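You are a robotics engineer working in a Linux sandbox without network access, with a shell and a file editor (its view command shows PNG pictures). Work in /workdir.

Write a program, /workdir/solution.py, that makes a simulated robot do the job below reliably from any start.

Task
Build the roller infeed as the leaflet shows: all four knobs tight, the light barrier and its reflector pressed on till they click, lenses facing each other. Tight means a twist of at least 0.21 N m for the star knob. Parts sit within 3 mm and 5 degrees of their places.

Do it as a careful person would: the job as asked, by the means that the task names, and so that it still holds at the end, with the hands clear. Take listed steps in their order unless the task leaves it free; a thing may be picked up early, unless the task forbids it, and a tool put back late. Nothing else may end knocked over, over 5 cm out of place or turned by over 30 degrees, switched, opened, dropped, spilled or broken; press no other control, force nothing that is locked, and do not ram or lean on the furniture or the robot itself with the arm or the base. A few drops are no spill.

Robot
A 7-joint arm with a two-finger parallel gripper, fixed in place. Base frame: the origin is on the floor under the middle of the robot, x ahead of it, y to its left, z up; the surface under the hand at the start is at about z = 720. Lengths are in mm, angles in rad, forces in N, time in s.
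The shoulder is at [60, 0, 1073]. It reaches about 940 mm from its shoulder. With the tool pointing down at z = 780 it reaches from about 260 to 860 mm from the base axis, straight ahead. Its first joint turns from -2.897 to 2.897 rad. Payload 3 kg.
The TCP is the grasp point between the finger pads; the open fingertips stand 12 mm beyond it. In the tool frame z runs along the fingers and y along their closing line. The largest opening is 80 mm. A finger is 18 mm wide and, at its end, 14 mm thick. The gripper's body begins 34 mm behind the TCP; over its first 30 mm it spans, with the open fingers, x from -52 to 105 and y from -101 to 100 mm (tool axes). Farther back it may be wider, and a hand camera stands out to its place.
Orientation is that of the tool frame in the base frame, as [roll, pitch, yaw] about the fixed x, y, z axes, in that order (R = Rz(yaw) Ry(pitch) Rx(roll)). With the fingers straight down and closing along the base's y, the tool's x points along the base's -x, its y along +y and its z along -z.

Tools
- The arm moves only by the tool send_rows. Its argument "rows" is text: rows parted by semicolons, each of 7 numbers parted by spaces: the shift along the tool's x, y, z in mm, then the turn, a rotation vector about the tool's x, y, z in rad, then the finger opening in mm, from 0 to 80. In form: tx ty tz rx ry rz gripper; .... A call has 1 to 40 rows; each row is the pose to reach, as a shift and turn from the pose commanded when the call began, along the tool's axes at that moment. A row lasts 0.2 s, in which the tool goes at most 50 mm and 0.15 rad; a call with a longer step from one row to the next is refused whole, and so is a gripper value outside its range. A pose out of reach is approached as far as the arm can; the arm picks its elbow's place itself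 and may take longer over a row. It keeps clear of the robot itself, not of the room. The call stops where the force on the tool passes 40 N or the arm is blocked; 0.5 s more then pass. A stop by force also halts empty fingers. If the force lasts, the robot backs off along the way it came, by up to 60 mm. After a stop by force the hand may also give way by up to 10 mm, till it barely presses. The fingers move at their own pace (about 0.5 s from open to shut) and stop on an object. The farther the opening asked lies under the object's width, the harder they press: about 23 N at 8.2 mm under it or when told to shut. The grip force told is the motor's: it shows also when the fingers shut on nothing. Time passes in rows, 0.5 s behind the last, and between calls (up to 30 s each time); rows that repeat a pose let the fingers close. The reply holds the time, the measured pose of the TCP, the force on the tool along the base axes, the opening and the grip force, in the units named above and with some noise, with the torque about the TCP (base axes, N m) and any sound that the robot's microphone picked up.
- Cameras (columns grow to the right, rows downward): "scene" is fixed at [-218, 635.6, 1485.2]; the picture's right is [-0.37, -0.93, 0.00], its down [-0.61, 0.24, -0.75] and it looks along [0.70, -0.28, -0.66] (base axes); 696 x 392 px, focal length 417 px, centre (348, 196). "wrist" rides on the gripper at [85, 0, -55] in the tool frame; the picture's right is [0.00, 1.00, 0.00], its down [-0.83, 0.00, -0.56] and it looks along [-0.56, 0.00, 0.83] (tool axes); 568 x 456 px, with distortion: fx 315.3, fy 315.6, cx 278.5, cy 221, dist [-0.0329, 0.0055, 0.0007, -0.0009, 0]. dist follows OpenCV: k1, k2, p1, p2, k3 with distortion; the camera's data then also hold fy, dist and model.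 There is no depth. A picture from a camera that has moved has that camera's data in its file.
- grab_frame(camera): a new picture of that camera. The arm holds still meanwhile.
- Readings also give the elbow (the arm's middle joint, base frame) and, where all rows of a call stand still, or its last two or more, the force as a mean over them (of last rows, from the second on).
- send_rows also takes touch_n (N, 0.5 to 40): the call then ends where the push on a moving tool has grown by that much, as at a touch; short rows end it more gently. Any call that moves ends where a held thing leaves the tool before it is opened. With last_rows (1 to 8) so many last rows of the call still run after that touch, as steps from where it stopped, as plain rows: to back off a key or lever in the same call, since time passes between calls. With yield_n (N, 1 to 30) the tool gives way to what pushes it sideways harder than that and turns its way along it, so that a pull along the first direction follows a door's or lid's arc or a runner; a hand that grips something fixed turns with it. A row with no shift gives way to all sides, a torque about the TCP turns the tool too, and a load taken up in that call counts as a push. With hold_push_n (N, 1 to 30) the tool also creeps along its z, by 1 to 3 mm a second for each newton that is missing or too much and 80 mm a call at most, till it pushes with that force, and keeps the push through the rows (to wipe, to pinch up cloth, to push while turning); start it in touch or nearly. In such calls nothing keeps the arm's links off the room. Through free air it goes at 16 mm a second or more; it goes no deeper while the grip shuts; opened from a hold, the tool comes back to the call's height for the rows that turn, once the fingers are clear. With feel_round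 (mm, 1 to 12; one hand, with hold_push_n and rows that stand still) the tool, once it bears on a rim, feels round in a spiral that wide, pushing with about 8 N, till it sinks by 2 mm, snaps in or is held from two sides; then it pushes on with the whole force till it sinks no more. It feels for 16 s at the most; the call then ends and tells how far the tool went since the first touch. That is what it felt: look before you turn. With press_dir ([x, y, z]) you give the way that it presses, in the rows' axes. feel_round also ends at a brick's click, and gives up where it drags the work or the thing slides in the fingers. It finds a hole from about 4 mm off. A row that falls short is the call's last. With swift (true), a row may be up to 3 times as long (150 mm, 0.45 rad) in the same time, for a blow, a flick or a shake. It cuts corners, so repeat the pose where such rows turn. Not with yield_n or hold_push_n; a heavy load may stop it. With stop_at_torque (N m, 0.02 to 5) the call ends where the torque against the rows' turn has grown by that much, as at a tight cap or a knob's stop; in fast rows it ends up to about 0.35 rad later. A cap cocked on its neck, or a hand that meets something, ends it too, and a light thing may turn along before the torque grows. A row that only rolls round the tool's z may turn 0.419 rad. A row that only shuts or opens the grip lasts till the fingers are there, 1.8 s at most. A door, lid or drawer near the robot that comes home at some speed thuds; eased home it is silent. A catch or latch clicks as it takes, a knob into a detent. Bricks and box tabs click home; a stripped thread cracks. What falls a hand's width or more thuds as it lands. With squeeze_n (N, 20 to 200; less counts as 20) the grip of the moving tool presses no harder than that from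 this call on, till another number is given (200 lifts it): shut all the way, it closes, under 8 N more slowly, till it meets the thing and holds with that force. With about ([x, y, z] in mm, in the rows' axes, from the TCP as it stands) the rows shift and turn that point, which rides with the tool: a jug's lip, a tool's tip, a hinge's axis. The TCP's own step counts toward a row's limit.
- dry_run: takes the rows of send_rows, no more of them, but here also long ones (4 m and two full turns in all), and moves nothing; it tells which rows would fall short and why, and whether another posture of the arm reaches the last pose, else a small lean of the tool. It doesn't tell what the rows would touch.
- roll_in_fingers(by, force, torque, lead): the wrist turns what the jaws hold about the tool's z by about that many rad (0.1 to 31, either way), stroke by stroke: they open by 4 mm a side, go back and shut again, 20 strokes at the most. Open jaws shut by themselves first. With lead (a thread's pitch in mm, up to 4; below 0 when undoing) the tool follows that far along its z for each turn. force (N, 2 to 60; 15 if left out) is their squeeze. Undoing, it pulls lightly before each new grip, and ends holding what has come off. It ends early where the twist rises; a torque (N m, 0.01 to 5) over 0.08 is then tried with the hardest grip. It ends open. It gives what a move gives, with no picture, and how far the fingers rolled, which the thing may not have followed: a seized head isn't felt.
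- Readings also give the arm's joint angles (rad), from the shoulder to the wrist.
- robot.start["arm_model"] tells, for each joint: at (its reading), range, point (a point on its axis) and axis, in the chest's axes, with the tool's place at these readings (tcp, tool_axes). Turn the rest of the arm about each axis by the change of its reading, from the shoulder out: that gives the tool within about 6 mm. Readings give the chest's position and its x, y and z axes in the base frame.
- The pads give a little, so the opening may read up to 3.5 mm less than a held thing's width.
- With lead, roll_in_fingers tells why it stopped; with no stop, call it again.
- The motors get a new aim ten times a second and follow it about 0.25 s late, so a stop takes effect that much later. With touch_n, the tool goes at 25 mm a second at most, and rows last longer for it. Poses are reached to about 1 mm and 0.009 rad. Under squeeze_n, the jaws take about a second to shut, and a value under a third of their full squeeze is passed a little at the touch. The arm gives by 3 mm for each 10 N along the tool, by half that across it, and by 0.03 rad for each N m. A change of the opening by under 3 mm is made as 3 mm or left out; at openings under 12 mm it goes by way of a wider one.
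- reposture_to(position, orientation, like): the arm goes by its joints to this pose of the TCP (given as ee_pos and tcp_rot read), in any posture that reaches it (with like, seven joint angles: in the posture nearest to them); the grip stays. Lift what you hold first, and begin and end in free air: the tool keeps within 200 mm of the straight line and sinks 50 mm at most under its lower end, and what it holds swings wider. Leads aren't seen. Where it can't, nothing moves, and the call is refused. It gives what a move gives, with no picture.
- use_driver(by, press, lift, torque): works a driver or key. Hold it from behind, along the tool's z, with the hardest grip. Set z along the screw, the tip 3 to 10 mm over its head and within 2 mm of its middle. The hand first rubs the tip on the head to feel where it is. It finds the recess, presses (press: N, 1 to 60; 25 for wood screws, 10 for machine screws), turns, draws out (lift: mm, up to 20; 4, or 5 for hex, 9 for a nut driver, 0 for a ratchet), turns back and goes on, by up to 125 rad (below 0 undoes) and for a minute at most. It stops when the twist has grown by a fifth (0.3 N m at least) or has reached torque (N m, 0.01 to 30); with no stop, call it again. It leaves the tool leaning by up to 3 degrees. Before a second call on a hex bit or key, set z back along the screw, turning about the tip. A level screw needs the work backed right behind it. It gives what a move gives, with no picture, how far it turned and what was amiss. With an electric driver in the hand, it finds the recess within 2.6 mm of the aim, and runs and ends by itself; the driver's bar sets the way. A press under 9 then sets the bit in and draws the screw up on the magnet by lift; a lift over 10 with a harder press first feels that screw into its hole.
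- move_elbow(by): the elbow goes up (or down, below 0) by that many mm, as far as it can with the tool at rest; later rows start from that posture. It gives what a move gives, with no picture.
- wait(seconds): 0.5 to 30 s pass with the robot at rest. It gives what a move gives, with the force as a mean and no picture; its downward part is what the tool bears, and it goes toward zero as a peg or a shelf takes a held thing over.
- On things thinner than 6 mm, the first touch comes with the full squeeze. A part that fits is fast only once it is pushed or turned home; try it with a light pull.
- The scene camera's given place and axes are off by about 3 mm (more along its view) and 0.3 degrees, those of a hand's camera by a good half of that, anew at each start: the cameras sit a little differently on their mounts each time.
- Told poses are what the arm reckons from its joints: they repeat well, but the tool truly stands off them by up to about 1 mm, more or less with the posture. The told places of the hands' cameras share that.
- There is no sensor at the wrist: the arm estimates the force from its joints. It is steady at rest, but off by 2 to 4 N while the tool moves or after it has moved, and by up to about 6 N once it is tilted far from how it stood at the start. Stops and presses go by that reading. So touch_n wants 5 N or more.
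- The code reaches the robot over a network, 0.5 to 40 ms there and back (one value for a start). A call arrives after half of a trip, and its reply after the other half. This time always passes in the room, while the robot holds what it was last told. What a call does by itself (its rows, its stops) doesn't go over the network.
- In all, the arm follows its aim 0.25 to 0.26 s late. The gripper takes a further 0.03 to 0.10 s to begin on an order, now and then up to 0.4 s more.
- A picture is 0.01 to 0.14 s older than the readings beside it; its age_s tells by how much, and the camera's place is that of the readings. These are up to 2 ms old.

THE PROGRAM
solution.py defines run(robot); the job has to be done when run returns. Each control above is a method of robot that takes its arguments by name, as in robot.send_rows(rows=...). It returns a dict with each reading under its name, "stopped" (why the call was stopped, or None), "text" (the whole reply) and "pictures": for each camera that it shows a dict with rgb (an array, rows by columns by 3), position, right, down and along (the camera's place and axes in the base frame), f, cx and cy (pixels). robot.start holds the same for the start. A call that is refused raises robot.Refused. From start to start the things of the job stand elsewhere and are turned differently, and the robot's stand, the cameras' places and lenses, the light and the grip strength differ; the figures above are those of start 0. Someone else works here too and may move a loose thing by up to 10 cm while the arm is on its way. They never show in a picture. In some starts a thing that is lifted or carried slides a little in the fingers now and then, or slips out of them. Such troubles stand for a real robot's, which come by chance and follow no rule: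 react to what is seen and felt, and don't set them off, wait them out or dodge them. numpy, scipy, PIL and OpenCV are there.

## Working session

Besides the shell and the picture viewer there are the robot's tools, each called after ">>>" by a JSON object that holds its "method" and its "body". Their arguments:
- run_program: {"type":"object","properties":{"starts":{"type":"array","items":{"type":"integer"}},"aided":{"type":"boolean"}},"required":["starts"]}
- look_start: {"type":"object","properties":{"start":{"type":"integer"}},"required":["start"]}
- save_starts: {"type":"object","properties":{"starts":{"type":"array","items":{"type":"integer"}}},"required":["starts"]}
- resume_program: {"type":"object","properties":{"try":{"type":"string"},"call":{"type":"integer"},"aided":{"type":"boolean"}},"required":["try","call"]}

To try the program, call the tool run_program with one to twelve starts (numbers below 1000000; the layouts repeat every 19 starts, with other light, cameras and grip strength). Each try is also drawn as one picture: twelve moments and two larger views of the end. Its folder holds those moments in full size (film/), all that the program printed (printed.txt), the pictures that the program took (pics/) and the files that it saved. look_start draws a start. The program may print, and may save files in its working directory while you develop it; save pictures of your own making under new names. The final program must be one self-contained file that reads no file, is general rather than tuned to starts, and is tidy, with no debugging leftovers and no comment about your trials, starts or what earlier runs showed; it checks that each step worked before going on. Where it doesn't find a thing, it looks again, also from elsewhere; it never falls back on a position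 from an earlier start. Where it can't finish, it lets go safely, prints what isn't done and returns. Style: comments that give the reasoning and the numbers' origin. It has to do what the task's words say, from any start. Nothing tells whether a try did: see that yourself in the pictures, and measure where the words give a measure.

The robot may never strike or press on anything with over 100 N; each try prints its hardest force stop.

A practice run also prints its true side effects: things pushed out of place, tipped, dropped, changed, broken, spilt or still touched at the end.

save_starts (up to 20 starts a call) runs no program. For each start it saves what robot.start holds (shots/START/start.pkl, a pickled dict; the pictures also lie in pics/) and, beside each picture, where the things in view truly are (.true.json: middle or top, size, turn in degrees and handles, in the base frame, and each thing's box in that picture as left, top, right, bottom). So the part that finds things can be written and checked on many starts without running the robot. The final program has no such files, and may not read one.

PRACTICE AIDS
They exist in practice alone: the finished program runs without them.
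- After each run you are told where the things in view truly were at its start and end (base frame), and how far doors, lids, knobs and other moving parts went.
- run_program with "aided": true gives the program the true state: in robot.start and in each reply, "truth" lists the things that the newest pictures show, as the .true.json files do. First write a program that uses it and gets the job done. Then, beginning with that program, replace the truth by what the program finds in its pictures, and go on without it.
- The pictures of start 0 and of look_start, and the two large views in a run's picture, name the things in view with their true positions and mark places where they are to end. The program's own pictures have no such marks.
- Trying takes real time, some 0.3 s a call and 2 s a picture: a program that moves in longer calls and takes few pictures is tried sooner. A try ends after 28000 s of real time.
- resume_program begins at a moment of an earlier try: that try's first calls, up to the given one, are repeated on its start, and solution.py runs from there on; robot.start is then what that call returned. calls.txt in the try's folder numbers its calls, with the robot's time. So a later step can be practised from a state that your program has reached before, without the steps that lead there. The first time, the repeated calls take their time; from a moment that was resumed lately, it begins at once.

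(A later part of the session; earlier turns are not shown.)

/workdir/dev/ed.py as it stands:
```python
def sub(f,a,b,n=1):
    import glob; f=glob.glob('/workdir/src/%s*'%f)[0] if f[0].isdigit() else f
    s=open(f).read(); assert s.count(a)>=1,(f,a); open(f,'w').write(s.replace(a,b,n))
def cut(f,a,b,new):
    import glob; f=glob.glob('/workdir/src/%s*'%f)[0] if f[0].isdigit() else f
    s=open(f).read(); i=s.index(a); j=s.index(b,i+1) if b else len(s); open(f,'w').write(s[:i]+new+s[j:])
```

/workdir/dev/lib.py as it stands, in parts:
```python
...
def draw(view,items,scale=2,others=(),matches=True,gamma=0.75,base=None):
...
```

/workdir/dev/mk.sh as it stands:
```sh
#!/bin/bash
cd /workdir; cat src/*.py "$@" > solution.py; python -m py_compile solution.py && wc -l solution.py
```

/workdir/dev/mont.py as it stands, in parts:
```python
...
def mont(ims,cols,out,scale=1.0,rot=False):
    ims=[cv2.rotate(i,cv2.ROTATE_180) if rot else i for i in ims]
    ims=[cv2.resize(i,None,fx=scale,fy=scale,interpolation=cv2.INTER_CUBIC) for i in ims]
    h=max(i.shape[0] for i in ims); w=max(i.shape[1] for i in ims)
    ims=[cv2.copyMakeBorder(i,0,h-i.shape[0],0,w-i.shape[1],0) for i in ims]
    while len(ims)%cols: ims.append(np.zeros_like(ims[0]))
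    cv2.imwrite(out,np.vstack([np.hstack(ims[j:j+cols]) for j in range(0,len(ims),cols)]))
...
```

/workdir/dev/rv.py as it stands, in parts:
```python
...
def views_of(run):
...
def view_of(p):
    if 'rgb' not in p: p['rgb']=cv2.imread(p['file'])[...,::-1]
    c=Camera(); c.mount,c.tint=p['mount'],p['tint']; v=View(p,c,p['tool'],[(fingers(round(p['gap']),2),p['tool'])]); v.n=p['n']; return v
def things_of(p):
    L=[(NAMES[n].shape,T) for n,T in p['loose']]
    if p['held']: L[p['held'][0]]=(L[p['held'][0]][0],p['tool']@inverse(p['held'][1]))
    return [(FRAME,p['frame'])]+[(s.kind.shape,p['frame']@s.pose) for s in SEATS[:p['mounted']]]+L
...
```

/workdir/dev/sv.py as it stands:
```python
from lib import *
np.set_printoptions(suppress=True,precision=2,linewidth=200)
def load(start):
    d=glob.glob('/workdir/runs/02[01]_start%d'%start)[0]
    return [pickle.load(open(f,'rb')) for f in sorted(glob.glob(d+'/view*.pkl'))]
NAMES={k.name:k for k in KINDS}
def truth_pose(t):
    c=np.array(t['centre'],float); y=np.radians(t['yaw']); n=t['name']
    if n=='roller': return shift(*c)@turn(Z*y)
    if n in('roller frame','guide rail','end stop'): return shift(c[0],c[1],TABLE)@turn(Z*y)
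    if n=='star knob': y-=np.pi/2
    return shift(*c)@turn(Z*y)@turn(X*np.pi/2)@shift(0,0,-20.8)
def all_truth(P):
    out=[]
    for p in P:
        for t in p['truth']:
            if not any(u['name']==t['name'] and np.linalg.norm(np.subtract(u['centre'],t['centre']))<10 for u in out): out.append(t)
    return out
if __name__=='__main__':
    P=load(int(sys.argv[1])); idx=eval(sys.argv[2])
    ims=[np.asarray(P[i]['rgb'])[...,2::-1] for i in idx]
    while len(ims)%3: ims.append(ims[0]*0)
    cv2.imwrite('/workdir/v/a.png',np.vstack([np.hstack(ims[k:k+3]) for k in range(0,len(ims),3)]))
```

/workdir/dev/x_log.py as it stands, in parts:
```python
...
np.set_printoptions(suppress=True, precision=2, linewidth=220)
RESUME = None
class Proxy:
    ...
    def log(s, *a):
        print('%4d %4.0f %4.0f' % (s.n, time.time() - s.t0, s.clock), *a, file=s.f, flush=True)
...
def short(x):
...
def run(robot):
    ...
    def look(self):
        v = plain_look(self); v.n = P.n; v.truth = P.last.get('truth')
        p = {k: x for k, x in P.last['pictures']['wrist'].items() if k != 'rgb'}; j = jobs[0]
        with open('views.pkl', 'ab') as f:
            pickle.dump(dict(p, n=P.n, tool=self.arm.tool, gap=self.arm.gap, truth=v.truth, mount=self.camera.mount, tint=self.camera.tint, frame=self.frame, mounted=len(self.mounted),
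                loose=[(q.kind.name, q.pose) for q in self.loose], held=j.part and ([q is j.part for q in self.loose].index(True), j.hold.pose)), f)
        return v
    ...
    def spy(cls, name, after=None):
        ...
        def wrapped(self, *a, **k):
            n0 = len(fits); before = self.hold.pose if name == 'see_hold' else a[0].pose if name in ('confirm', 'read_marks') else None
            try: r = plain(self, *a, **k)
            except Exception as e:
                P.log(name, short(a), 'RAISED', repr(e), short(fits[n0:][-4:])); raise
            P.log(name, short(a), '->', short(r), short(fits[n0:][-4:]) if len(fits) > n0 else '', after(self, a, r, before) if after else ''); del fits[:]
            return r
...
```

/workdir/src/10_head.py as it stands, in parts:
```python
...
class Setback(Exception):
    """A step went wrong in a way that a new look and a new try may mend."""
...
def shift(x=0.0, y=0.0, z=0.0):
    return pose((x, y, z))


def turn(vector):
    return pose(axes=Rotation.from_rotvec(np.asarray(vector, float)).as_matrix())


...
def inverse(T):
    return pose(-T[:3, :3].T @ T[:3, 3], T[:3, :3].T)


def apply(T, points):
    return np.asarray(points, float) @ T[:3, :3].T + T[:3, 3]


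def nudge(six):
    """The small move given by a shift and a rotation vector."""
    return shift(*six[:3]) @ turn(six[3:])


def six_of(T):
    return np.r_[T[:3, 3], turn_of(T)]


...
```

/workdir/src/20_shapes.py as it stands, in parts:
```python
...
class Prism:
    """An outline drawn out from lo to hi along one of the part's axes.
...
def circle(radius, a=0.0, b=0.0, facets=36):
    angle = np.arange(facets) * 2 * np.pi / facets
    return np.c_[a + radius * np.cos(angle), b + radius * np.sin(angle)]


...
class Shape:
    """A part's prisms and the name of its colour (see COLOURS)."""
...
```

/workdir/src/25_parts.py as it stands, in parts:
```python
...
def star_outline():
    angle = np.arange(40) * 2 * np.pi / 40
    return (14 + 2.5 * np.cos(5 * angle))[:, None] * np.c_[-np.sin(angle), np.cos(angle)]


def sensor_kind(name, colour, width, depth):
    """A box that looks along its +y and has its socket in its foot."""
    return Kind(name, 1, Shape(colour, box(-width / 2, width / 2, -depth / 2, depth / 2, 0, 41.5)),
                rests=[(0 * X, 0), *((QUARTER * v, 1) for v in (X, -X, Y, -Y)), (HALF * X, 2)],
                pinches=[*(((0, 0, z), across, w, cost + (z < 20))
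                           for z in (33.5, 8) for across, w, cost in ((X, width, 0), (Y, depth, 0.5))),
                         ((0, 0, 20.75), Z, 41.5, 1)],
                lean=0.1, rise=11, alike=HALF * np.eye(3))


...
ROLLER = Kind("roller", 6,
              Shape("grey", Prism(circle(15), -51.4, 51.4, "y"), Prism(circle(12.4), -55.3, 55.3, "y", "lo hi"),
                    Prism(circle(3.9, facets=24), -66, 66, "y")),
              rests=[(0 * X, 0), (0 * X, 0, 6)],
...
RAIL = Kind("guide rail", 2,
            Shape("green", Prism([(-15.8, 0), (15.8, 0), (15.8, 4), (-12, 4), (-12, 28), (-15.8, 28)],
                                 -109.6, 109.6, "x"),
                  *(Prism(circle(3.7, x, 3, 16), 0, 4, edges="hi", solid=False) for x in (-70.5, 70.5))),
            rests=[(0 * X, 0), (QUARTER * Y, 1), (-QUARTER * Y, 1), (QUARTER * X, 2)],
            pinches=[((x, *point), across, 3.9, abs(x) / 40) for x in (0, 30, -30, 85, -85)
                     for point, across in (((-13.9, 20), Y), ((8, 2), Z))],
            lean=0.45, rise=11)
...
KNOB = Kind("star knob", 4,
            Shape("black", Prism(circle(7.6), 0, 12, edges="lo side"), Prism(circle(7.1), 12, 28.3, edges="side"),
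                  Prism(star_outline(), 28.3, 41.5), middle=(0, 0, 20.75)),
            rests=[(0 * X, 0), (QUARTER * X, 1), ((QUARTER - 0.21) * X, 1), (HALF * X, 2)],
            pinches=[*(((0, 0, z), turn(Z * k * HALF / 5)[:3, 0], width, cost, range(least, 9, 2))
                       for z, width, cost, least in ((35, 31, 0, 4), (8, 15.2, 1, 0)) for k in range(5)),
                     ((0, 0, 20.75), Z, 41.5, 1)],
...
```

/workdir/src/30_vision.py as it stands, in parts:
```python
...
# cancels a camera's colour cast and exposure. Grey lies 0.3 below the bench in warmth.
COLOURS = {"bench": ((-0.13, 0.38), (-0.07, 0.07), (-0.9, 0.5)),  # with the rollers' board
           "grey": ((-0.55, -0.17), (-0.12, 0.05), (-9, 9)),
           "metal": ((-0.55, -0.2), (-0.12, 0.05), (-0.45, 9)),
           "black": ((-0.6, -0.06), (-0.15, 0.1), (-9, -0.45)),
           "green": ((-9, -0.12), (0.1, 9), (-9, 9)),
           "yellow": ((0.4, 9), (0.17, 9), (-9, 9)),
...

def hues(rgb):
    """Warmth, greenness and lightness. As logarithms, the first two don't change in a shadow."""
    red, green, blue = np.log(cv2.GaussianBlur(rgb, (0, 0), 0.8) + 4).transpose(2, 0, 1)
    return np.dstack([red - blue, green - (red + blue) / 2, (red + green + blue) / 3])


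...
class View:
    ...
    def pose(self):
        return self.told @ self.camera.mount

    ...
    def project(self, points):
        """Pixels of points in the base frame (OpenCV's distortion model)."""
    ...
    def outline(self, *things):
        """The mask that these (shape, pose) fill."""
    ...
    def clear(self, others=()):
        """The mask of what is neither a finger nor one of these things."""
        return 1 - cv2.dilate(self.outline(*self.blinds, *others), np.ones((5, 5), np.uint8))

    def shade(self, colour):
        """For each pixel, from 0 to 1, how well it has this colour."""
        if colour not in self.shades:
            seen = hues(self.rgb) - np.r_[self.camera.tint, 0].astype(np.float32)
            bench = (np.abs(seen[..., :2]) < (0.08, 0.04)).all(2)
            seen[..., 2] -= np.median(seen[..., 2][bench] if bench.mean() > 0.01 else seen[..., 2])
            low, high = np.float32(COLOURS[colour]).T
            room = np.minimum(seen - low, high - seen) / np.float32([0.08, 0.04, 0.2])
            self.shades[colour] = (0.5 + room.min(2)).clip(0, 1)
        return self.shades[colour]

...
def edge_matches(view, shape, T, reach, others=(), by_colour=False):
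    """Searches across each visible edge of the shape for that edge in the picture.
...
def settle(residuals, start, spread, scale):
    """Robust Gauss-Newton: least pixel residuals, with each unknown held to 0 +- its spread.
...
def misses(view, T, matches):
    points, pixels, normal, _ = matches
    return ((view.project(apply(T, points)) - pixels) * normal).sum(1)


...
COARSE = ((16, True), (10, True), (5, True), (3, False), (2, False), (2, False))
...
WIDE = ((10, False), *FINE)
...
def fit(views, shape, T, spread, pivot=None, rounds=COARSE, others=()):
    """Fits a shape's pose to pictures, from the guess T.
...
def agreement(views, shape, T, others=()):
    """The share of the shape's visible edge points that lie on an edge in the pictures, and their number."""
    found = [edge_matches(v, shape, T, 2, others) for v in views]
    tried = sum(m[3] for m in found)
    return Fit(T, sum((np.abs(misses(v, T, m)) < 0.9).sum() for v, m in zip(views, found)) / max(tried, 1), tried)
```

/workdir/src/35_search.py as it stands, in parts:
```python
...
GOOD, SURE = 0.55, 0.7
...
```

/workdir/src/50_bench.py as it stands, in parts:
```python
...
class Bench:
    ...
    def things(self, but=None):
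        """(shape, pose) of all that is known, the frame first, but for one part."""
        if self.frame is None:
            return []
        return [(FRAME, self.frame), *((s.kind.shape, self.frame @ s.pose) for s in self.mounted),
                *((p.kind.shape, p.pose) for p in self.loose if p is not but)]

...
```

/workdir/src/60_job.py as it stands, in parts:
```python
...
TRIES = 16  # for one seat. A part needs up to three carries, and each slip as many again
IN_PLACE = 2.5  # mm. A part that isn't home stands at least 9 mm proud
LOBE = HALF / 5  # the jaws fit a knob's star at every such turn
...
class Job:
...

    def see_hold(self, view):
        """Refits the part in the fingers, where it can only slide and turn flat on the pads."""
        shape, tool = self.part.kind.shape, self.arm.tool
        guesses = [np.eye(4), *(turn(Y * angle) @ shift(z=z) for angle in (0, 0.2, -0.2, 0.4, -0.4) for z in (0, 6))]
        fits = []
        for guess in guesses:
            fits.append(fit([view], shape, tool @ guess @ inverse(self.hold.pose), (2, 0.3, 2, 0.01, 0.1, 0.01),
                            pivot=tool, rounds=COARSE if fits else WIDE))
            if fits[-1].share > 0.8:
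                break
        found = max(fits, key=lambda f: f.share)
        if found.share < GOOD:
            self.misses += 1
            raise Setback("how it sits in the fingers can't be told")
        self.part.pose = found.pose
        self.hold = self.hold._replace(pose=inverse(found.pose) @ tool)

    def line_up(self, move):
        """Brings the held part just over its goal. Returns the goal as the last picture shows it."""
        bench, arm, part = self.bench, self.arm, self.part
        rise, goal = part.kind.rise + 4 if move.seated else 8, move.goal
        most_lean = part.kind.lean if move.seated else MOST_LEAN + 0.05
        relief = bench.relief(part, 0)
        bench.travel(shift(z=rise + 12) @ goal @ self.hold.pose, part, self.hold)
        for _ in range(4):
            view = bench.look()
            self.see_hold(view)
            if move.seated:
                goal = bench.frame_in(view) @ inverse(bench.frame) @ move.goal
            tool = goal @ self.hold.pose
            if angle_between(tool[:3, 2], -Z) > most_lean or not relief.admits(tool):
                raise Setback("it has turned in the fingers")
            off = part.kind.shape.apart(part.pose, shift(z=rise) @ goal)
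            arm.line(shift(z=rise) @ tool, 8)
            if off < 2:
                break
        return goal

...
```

```bash
cd /workdir/dev; python - <<'E'
from ed import *
sub('25','''Shape("grey", Prism(circle(15), -51.4, 51.4, "y"), Prism(circle(12.4), -55.3, 55.3, "y", "lo hi"),
                    Prism(circle(3.9, facets=24), -66, 66, "y")),''','''Shape("grey", Prism(circle(15), -51, 51, "y", "side"), Prism(circle(13.6), -52.4, 52.4, "y", "lo hi"),
                    Prism(circle(12.4), -55.3, 55.3, "y", "lo hi"), Prism(circle(3.9, facets=24), -66, 66, "y")),''')
E
cat > t34.py <<'E'
from rv import *
from t30 import gen
A=views_of('026')
for n in (260,265,315,328,326,272,276):
    p=A[n]; v=view_of(p); H=hues(v.rgb)-np.r_[v.camera.tint,0]; bench=(np.abs(H[...,:2])<(0.08,0.04)).all(2); H[...,2]-=np.median(H[...,2][bench])
    th=[t for t in things_of(p) if t[0] is KNOB.shape]; m=cv2.erode(v.outline(*th)&v.clear(),np.ones((5,5)))>0
    print(n,np.percentile(H[m],[5,50,95],axis=0).T.ravel(),'bench low',np.percentile(H[...,2][bench&~m],[0.5,2,10]))
for n,p in A.items():
    if not p['held']: continue
    v=view_of(p); th=things_of(p); k=len(th)-len(p['loose'])+p['held'][0]; shape,T=th.pop(k); name=p['loose'][p['held'][0]][0]
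    tr=min((t for t in p['truth'] if t['name']==name),key=lambda t:np.linalg.norm(t['centre']-apply(T,shape.middle)),default=None)
    if tr is None: continue
    out=[]
    for sp in ([1e-4]*6,(0.1,0.1,0.1,0.002,0.002,0.002),(2,0.3,2,0.01,0.1,0.01)):
        f=fit([v],shape,T,sp,pivot=p['tool'],rounds=WIDE,others=th); out.append('%.2f/%d %s %.2f'%(f.share,f.tried,(p['tool'][:3,:3].T@(apply(f.pose,shape.middle)-tr['centre'])).round(1),six_of(inverse(p['tool'])@f.pose@inverse(T)@p['tool'])[4]))
    print(n,name[:6],' | '.join(out))
E
python t34.py | tail -n +8
```

```text
260 [-0.26 -0.17 -0.09 -0.08 -0.03  0.02 -1.58 -1.38 -0.61] bench low [-1.03 -0.4  -0.15]
265 [-0.32 -0.3  -0.19 -0.04 -0.02 -0.01 -1.86 -0.37 -0.19] bench low [-1.16 -0.81 -0.45]
315 [-0.35 -0.23 -0.01 -0.08 -0.03  0.02 -2.21 -1.36 -0.62] bench low [-0.78 -0.58 -0.31]
328 [-0.32 -0.15  0.05 -0.07 -0.02  0.03 -1.98 -1.39 -0.26] bench low [-1.25 -0.95 -0.12]
326 [-0.37 -0.29 -0.08 -0.06 -0.03 -0.   -1.54 -1.11 -0.46] bench low [-1.06 -0.58 -0.22]
272 [-0.31 -0.23  0.01 -0.05 -0.02  0.01 -1.59 -1.   -0.14] bench low [-1.01 -0.62 -0.36]
276 [-0.35 -0.29 -0.   -0.06 -0.03  0.   -1.83 -0.9  -0.08] bench low [-1.3  -0.83 -0.21]
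63 roller 0.19/220 [ 2.2  0.2 -0.8] 0.00 | 0.48/220 [ 2.2  0.5 -0.7] -0.00 | 0.81/215 [-0.1  0.5 -0.5] -0.00
65 roller 0.67/218 [-1.   0.6  0.3] -0.00 | 0.81/215 [-1.   0.6  0.4] -0.00 | 0.81/215 [-1.   0.6  0.3] -0.00
80 roller 0.11/220 [ 1.9  0.  -0.6] 0.00 | 0.50/217 [ 1.9  0.4 -0.5] -0.00 | 0.82/213 [-0.6  0.4 -0.2] -0.00
82 roller 0.36/213 [-1.3  0.3  0.3] -0.00 | 0.82/213 [-1.1  0.5  0.3] -0.00 | 0.82/214 [-1.   0.6 -0.1] -0.00
97 roller 0.52/223 [0.3 0.1 0.7] 0.00 | 0.67/223 [0.2 0.2 0.6] -0.00 | 0.83/222 [-0.   0.4 -0.1] -0.02
99 roller 0.47/219 [-1.2  0.3  0.3] -0.00 | 0.81/224 [-0.9  0.5  0.4] -0.00 | 0.80/221 [-0.8  0.5  0.3] -0.01
114 roller 0.15/221 [ 1.8 -0.2 -0.5] -0.00 | 0.52/217 [ 1.8  0.2 -0.4] -0.00 | 0.81/216 [-0.2  0.3 -0.1] 0.00
116 roller 0.65/215 [-0.2  0.5 -0.1] -0.00 | 0.77/216 [-0.1  0.5  0. ] -0.00 | 0.79/215 [-0.1  0.5 -0.1] -0.00
131 roller 0.09/219 [ 2.3 -0.1 -0.2] -0.00 | 0.48/222 [ 2.3  0.5 -0. ] -0.00 | 0.85/216 [-0.2  0.6  0.4] 0.00
133 roller 0.71/213 [-0.6  1.3  0.2] -0.00 | 0.84/216 [-0.5  1.3  0.2] -0.00 | 0.83/215 [-0.3  1.3 -0.2] -0.00
148 roller 0.58/26 [-0.   0.2  0.4] -0.00 | 0.72/25 [-0.   0.3  0.4] -0.00 | 0.78/27 [ 0.3  0.3 -0.5] -0.02
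150 roller 0.74/27 [-0.1 -0.3  0.3] 0.00 | 0.71/28 [-0.1 -0.3  0.3] 0.00 | 0.76/25 [-1.7 -0.3  0.4] -0.01
165 roller 0.40/149 [-0.6  0.1 -0.3] -0.00 | 0.78/152 [-0.5  0.5 -0.1] 0.00 | 0.77/151 [-0.7  0.6  0.3] 0.00
167 roller 0.66/155 [ 0.7 -0.1 -0.1] -0.00 | 0.66/154 [ 0.6  0.  -0.2] -0.00 | 0.78/152 [-0.3  0.1 -0.1] -0.02
183 end st 0.58/213 [-0.6  0.4  0.2] 0.00 | 0.83/213 [-0.6  0.5  0.3] 0.00 | 0.81/167 [-1.1  0.4  1.3] 0.01
185 end st 0.82/167 [-0.1 -0.   0.9] -0.00 | 0.83/172 [-0.2  0.2  0.9] -0.00 | 0.87/166 [-0.5  0.2  1. ] -0.01
202 guide  0.18/269 [-0.3  0.1  0.1] 0.00 | 0.93/272 [-0.2 -0.5 -0.2] 0.00 | 0.93/271 [ 0.1 -0.4 -1.5] 0.00
204 guide  0.85/268 [ 0.2 -0.3 -1.3] -0.00 | 0.94/268 [ 0.2 -0.2 -1.3] -0.00 | 0.94/270 [ 0.2 -0.1 -1.8] 0.00
211 guide  0.83/270 [ 0.1  0.5 -2.1] -0.00 | 0.94/271 [ 0.1  0.6 -2.2] 0.00 | 0.94/270 [-0.   0.7 -2.5] 0.00
213 guide  0.93/270 [ 0.1  0.3 -2.6] 0.00 | 0.94/269 [ 0.1  0.3 -2.6] 0.00 | 0.93/272 [ 0.2  0.3 -2.6] 0.00
231 guide  0.72/275 [ 0.5  0.2 -0.4] -0.00 | 0.93/275 [ 0.5  0.  -0.4] -0.00 | 0.95/276 [ 0.7  0.1 -1. ] 0.00
233 guide  0.88/275 [ 0.2 -0.2 -1.2] 0.00 | 0.96/275 [ 0.1 -0.3 -1.3] -0.00 | 0.98/273 [-0.1 -0.3 -1.4] 0.00
248 guide  0.36/276 [-0.4  0.1  1.8] -0.00 | 0.73/278 [-0.4  0.1  1.1] 0.00 | 0.92/280 [-0.1 -0.3 -0.6] 0.02
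250 guide  0.61/277 [ 0.   0.  -0.1] -0.00 | 0.94/279 [-0.  -0.2 -0.1] 0.00 | 0.95/282 [-0.  -0.2 -0.2] 0.00
265 star k 0.53/91 [ 0.7 -0.2  1. ] -0.00 | 0.49/91 [ 0.7 -0.1  0.9] -0.00 | 0.71/82 [ 1.7  0.5 -0.3] -0.02
267 star k 0.77/109 [4.2 0.7 4.7] 0.00 | 0.78/109 [4.2 0.8 4.7] 0.00 | 0.78/96 [3.5 1.1 4.8] -0.04
289 star k 0.64/83 [0.4 0.1 1.5] -0.00 | 0.65/82 [0.4 0.2 1.4] -0.00 | 0.72/85 [1.6 0.6 0.6] 0.00
291 star k 0.79/112 [4.  0.3 5.3] -0.00 | 0.81/112 [4.  0.3 5.2] -0.00 | 0.74/99 [4.  0.5 4.7] -0.03
313 star k 0.37/30 [0.6 0.6 1.3] -0.00 | 0.47/30 [0.6 0.6 1.3] -0.00 | 0.68/31 [0.5 0.9 0.4] 0.02
315 star k 0.33/51 [ 0.4 -0.4  0.9] 0.00 | 0.35/51 [ 0.4 -0.4  0.9] 0.00 | 0.68/63 [ 3.3  0.4 -1.1] 0.01
317 star k 0.62/63 [ 3.6  0.4 -0.9] -0.00 | 0.63/63 [ 3.5  0.4 -1. ] -0.00 | 0.64/64 [ 4.   0.4 -1.4] 0.00
```

```bash
cd /workdir/dev; cat > mf.py <<'E'
from rv import *
def multi(make,p0,groups,pspread=2.,it=(4,3,2,2,2)):
    """groups: (views,T,pivot,spread,others)"""
    p=np.array(p0,float); n=len(p); x=np.zeros((len(groups),6))
    def placed(g,x): return g[2]@nudge(x)@inverse(g[2])@g[1]
    for reach in it:
        S=make(p); Q=[]
        for j in range(n): q=p.copy(); q[j]+=0.01; Q.append(make(q).edges[:2])
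        items=[]
        for gi,g in enumerate(groups):
            for v in g[0]:
                m=edge_matches(v,S,placed(g,x[gi]),reach,g[4])
                if not len(m[0]): continue
                a,b=S.edges[:2]; run=b-a; t=(((m[0][:,None]-a)*run).sum(2)/(run**2).sum(1)).clip(0,1); d=np.linalg.norm(m[0][:,None]-a-t[...,None]*run,axis=2); k=d.argmin(1); t=t[np.arange(len(k)),k]
                items.append((gi,v,m,np.array([(a2[k]+t[:,None]*(b2[k]-a2[k])-m[0])/0.01 for a2,b2 in Q])))
        def res(y): return np.concatenate([misses(v,placed(groups[gi],y[n+6*gi:n+6*gi+6]),(m[0]+np.tensordot(y[:n],d,1),*m[1:])) for gi,v,m,d in items])
        y=settle(res,np.r_[0*p,x.ravel()],np.r_[np.ones(n)*pspread,np.concatenate([g[3] for g in groups])],0.6*reach); p+=y[:n]; x=y[n:].reshape(-1,6)
    print(p)
    for g,xx in zip(groups,x): print([v.n for v in g[0]],xx,['%.2f/%d'%agreement([v],make(p),placed(g,xx),g[4])[1:] for v in g[0]])
    return p,[placed(g,xx) for g,xx in zip(groups,x)]
def group(A,ns,kind,near=None,spread=None):
    p=A[ns[-1]]; th=things_of(p); o=len(th)-len(p['loose'])
    k=o+p['held'][0] if near is None else min((i for i in range(o,len(th)) if th[i][0] is kind.shape),key=lambda i:np.linalg.norm(apply(th[i][1],kind.shape.middle)[:2]-near))
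    T=th.pop(k)[1]; V=[view_of(A[n]) for n in ns]
    if near is None:
        c=p['tool']@inverse(p['tool'])@V[0].pose; c[:3,3]=apply(T,kind.shape.middle)
        return (V,T,c,spread or (1,1,0.03,0.002,0.002,0.01),th)
    return (V,T,shift(*apply(T,kind.shape.middle)),spread or (2,2,0.3,0.003,0.003,0.05),th)
E
cat > t35.py <<'E'
from mf import *
A=views_of('026')
def knob(p):
    a=np.arange(60)*2*np.pi/60; star=(p[0]+p[1]*np.cos(5*a)+p[2]*np.cos(10*a))[:,None]*np.c_[-np.sin(a),np.cos(a)]
    return Shape("black",Prism(circle(p[3]),p[4],12,edges="lo side"),Prism(circle(p[5]),12,p[6],edges="side"),Prism(star,p[6],p[7]),middle=(0,0,20.75))
G=[group(A,[n],KNOB) for n in (265,289,315)]+[group(A,[258,260],KNOB,(784,255)),group(A,[282,284],KNOB,(734,212)),group(A,[322,326,333,335,338,328],KNOB,(702,158)),group(A,[300,302,304,306,308],KNOB,(692,239))]
p,Ts=multi(knob,[14,2.5,0,7.6,0,7.1,28.3,41.5],G)
ims=[]
for g,T in zip(G,Ts):
  for v in g[0][-2:][:1 if len(ims)>5 else 2]:
    c=(v.project(apply(T,[0,0,25]))*4).astype(int); ims.append(np.pad(draw(v,[(knob(p),T)],4,g[4],gamma=0.5),((300,300),(300,300),(0,0)))[c[1]+55:c[1]+545,c[0]+55:c[0]+545])
mont(ims[:8],4,'/workdir/v/a.png')
def rail(p):
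    return Shape("green",Prism([(-p[0],0),(p[0],0),(p[0],p[1]),(-p[0]+p[2],p[1]),(-p[0]+p[2],p[3]),(-p[0],p[3])],-p[4],p[4],"x"),*(Prism(circle(p[5],x,p[7],16),0,p[1],edges="hi",solid=False) for x in (-p[6],p[6])))
G=[group(A,[n],RAIL) for n in (202,231,248)]+[group(A,[195,197],RAIL,(410,357)),group(A,[241,243],RAIL,(376,304))]
multi(rail,[15.8,4,3.8,28,109.6,3.7,70.5,3],G)
E
python t35.py
```

```text
[14.31  2.16  0.06  7.84 -0.27  7.38 28.59 41.14]
[265] [ 0.68 -0.09  0.   -0.    0.    0.  ] ['1.00/55']
[289] [ 0.54 -0.08 -0.    0.   -0.    0.  ] ['1.00/90']
[315] [ 0.84  0.05 -0.   -0.   -0.    0.  ] ['0.80/50']
[258, 260] [ 0.11 -0.14 -0.05 -0.   -0.    0.01] ['0.87/92', '0.91/90']
[282, 284] [ 0.07 -0.17 -0.06 -0.    0.    0.01] ['0.89/91', '0.96/89']
[322, 326, 333, 335, 338, 328] [0.39 0.12 0.25 0.   0.   0.  ] ['0.88/137', '0.87/91', '0.92/64', '0.85/66', '0.87/61', '0.96/89']
[300, 302, 304, 306, 308] [ 0.43  0.57  0.01  0.    0.   -0.  ] ['0.94/49', '0.90/51', '0.90/62', '0.58/99', '0.68/137']
[ 15.98   3.43   4.02  27.82 109.81   3.77  70.76   3.09]
[202] [-0.75  0.43 -0.01 -0.   -0.   -0.  ] ['0.97/271']
[231] [-0.28  0.32  0.01 -0.    0.    0.  ] ['0.98/274']
[248] [-0.13  2.67 -0.01  0.01  0.01  0.  ] ['0.85/272']
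[195, 197] [-0.42  0.37 -0.35  0.    0.   -0.  ] ['0.84/396', '0.85/321']
[241, 243] [-0.34  0.65 -0.56 -0.    0.01  0.  ] ['0.86/394', '0.96/337']
```

View /workdir/v/a.png

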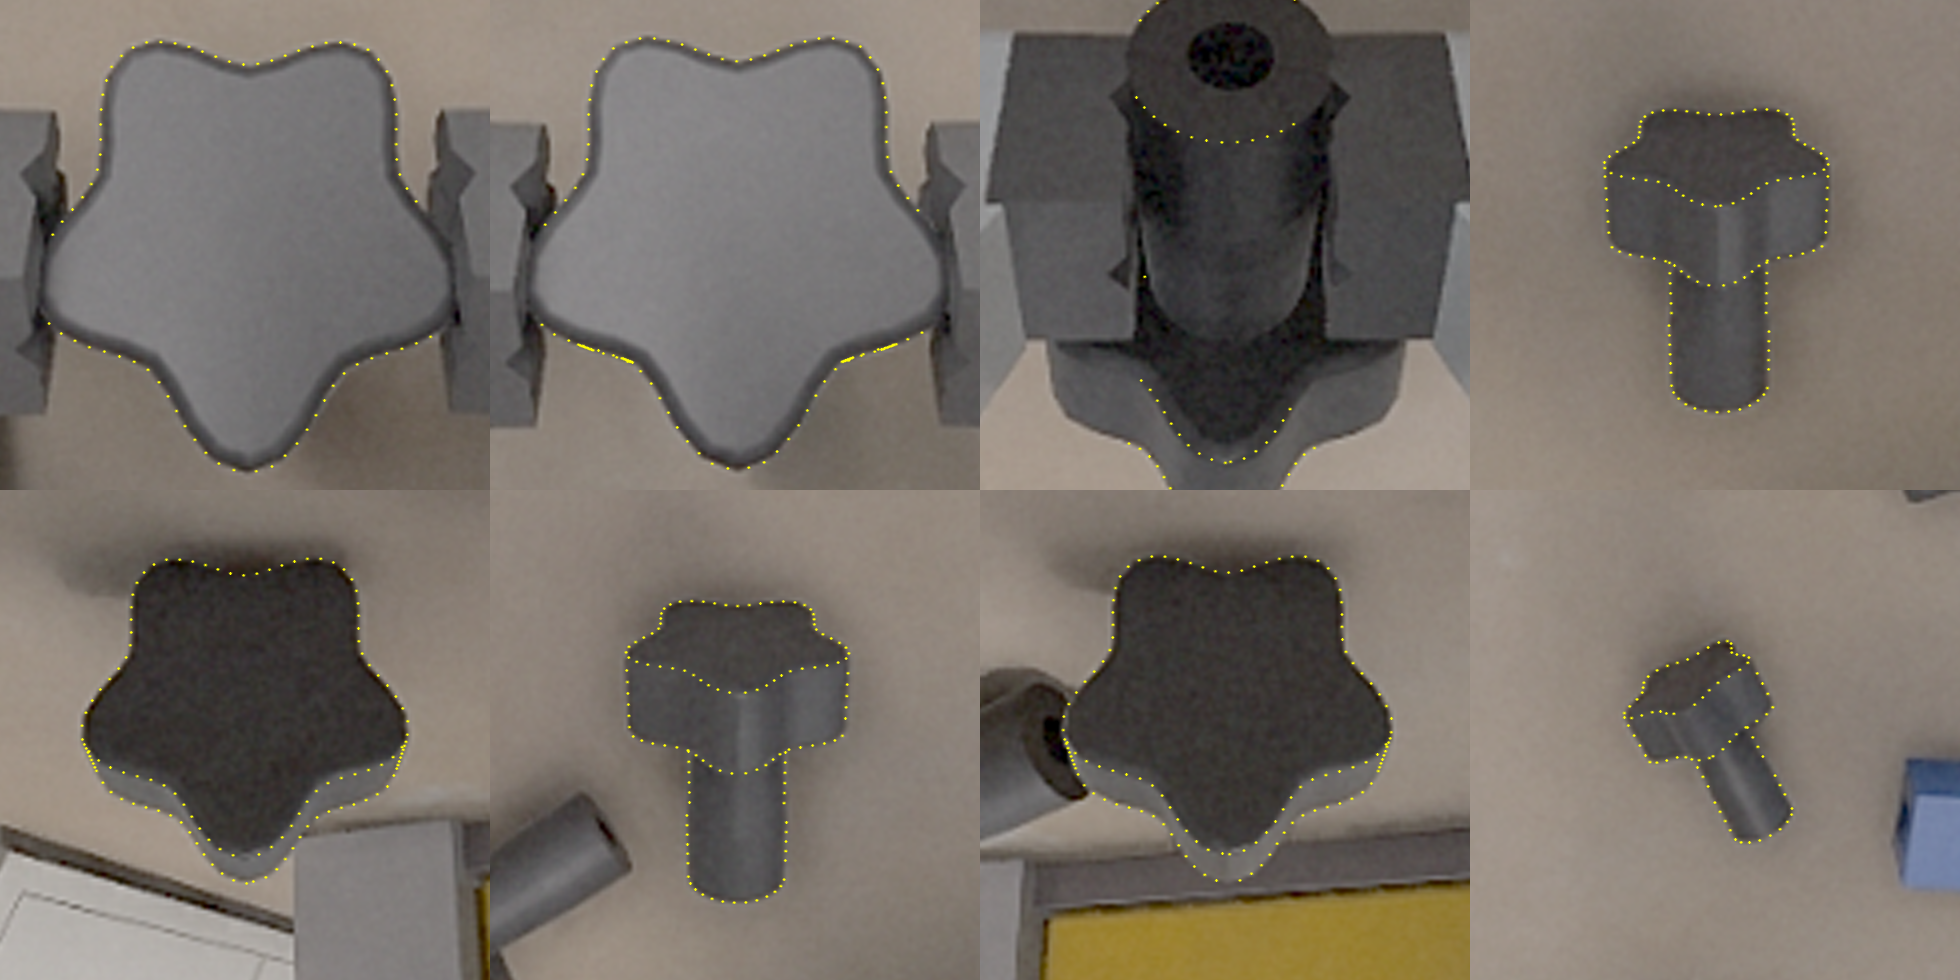

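```bash
cd /workdir/dev; python - <<'E'
from ed import *
sub('25','(14 + 2.5 * np.cos(5 * angle))','(14.3 + 2.15 * np.cos(5 * angle))')
sub('25','''Prism(circle(7.6), 0, 12, edges="lo side"), Prism(circle(7.1), 12, 28.3, edges="side"),
                  Prism(star_outline(), 28.3, 41.5), middle=(0, 0, 20.75)),''','''Prism(circle(7.8), 0, 12, edges="lo side"), Prism(circle(7.4), 12, 28.8, edges="side"),
                  Prism(star_outline(), 28.8, 41.4), middle=(0, 0, 20.7)),''')
sub('25','((0, 0, 20.75), Z, 41.5, 1)],\n            lean=0.1, rise=7','((0, 0, 20.7), Z, 41.4, 1)],\n            lean=0.1, rise=7')
sub('25','(8, 15.2, 1, 0)','(8, 15.6, 1, 0)')
sub('25','''Prism([(-15.8, 0), (15.8, 0), (15.8, 4), (-12, 4), (-12, 28), (-15.8, 28)],
                                 -109.6, 109.6, "x"),
                  *(Prism(circle(3.7, x, 3, 16), 0, 4, edges="hi", solid=False) for x in (-70.5, 70.5))),''','''Prism([(-16, 0), (16, 0), (16, 3.7), (-12, 3.7), (-12, 27.9), (-16, 27.9)],
                                 -109.8, 109.8, "x"),
                  *(Prism(circle(3.8, x, 3, 16), 0, 3.7, edges="hi", solid=False) for x in (-70.7, 70.7))),''')
sub('25','across, 3.9, abs(x) / 40)','across, 4, abs(x) / 40)')
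sub('25','(-13.9, 20)','(-14, 20)')
cut('30','COLOURS = {','\n\ndef hues','''COLOURS = {"bench": [((-0.13, 0.38), (-0.07, 0.07), (-0.9, 0.5))],  # with the rollers' board
           "grey": [((-0.55, -0.17), (-0.12, 0.05), (-9, 9))],
           "metal": [((-0.55, -0.2), (-0.12, 0.05), (-0.45, 9))],
           "black": [((-0.6, -0.06), (-0.15, 0.1), (-9, -0.45)),
                     ((-0.6, 0.1), (-0.15, 0.1), (-9, -1.15)),  # too dark to have a hue
                     ((-0.55, -0.2), (-0.12, 0.05), (-9, -0.15))],  # with the lamp's sheen
           "green": [((-9, -0.12), (0.1, 9), (-9, 9))],
           "yellow": [((0.4, 9), (0.17, 9), (-9, 9))],
           "red": [((0.1, 9), (-9, -0.24), (-9, 9))],
           "blue": [((-9, -0.55), (-0.3, 0.12), (-9, 9))]}
''')
sub('30','''            low, high = np.float32(COLOURS[colour]).T
            room = np.minimum(seen - low, high - seen) / np.float32([0.08, 0.04, 0.2])
            self.shades[colour] = (0.5 + room.min(2)).clip(0, 1)
''','''            room = [(np.minimum(seen - low, high - seen) / np.float32([0.08, 0.04, 0.2])).min(2)
                    for low, high in np.float32(COLOURS[colour]).transpose(0, 2, 1)]
            self.shades[colour] = (0.5 + np.max(room, axis=0)).clip(0, 1)
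''')
cut('60','    def see_hold','    def line_up','''    def see_hold(self, view):
        """Refits the part in the fingers, where it can only slide and turn flat on the pads.

        One view tells some of these moves poorly, so the hold stays nearly as it is unless another
        fits clearly better.
        """
        shape, tool, others = self.part.kind.shape, self.arm.tool, self.bench.things(self.part)
        T = inverse(self.hold.pose)
        found = kept = fit([view], shape, tool @ T, (0.15, 0.3, 0.15, 0.004, 0.004, 0.004), tool, WIDE, others)
        if kept.tried < 15:
            return
        slides = [turn(Y * angle) @ shift(z=z) for angle in (0, 0.2, -0.2, 0.4, -0.4) for z in (0, 6)]
        for slide, rounds in [(slides[0], WIDE), *((slide, COARSE) for slide in slides)]:
            if found.share > 0.8:
                break
            slid = fit([view], shape, tool @ slide @ T, (2, 0.3, 2, 0.01, 0.1, 0.01), tool, rounds, others)
            if slid.share > max(found.share, kept.share + 0.1) and slid.tried > kept.tried / 2:
                found = slid
        if found.share < GOOD:
            self.misses += 1
            raise Setback("how it sits in the fingers can't be told")
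        self.part.pose = found.pose
        self.hold = self.hold._replace(pose=inverse(found.pose) @ tool)

''')
sub('60','''            view = bench.look()
            self.see_hold(view)
''','''            view, part.pose = bench.look(), arm.tool @ inverse(self.hold.pose)
            self.see_hold(view)
''')
sub('60','IN_PLACE = 2.5','IN_PLACE = 4.0')
sub('x_log.py',"short(fits[n0:][-4:]) if len(fits) > n0 else ''","(short(fits[n0:][:1] + fits[n0:][-1:]) + 'x%d' % (len(fits) - n0)) if len(fits) > n0 else ''")
sub('x_log.py',"RESUME = None","RESUME = '/workdir/runs/026_start19/state09.pkl'")
E
./mk.sh dev/x_log.py; sed -n 253,258p ../runs/026_start19/calls.txt | cut -c1-150; cat > lg.sh <<'E'
#!/bin/bash
# lg.sh RUN from to [grep -v pattern]
f=$(ls -d /workdir/runs/$1*)/log.txt
awk -v a=${2:-0} -v b=${3:-99999} '$1>=a && $1<=b' $f | grep -Ev "${4:-  \. |travel| plan }" | sed -e 's/Fit//g' -e 's/  */ /g' -e 's/-0\. /0 /g' -e 's/ 0\. / 0 /g' -e 's/; the commanded pose now.*//' -e 's/star knob/knob/g' -e 's/-> None//' -e 's/the force on the tool changed by as much as was asked/touch/' | cut -d' ' -f2,5- | cut -c1-${W:-190}
E
chmod +x lg.sh
```

```text
1988 solution.py
253 414.3 s send_rows
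254 416.0 s send_rows
255 416.0 s grab_frame
256 419.5 s send_rows
257 421.0 s send_rows
258 421.0 s grab_frame
```

>>> {"method": "resume_program", "body": {"try": "026_start19", "call": 255, "aided": true}}

```text
start 19: the program ran to its end; ended at 1507 s after 491 calls; force stops 0; side effects: none; picture: runs/027_start19/film.png
truly, at the start (base frame, mm): roller frame middle [574.0, 394.0, 748.0], turned -45.0 degrees; roller middle [194.0, 463.0, 741.0], turned 44.0 degrees; roller middle [230.0, 498.0, 741.0], turned 44.0 degrees; roller middle [266.0, 533.0, 741.0], turned 44.0 degrees; roller middle [273.0, 319.0, 735.0], turned -135.0 degrees; roller middle [325.0, 616.0, 741.0], turned 44.0 degrees; roller middle [466.0, 728.0, 735.0], turned -12.0 degrees; guide rail middle [410.0, 357.0, 734.0], turned -48.0 degrees; guide rail middle [376.0, 304.0, 734.0], turned 138.0 degrees; end stop middle [878.0, 148.0, 753.0], turned 66.0 degrees; star knob middle [722.0, 63.0, 735.0], turned -27.0 degrees; star knob middle [784.0, 254.0, 735.0], turned 107.0 degrees; star knob middle [574.0, 104.0, 735.0], turned -34.0 degrees; star knob middle [735.0, 212.0, 735.0], turned 115.0 degrees; light barrier middle [638.0, 135.0, 730.0], turned -55.0 degrees; reflector middle [668.0, 12.0, 728.0], turned -135.0 degrees
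truly, at the end (base frame, mm): roller frame middle [574.0, 394.0, 748.0], turned -45.0 degrees; roller middle [612.0, 355.0, 757.0], turned -45.0 degrees; roller middle [579.0, 389.0, 757.0], turned -45.0 degrees; roller middle [512.0, 454.0, 757.0], turned -45.0 degrees; roller middle [546.0, 422.0, 757.0], turned 135.0 degrees; roller middle [479.0, 488.0, 757.0], turned -45.0 degrees; roller middle [647.0, 322.0, 757.0], turned -45.0 degrees; guide rail middle [598.0, 474.0, 780.0], turned -44.0 degrees; guide rail middle [494.0, 368.0, 780.0], turned 136.0 degrees; end stop middle [673.0, 294.0, 765.0], turned 136.0 degrees; star knob middle [541.0, 317.0, 791.0], turned -177.0 degrees; star knob middle [549.0, 526.0, 791.0], turned 163.0 degrees; star knob middle [441.0, 415.0, 791.0], turned -126.0 degrees; star knob middle [649.0, 427.0, 791.0], turned 151.0 degrees; light barrier middle [602.0, 255.0, 787.0], turned -45.0 degrees; reflector middle [713.0, 367.0, 787.0], turned -45.0 degrees
reflector: it didn't stay as it was set down
The roller infeed is built.
calls 746 real 785 sim 1507
```

View /workdir/runs/027_start19/film.png

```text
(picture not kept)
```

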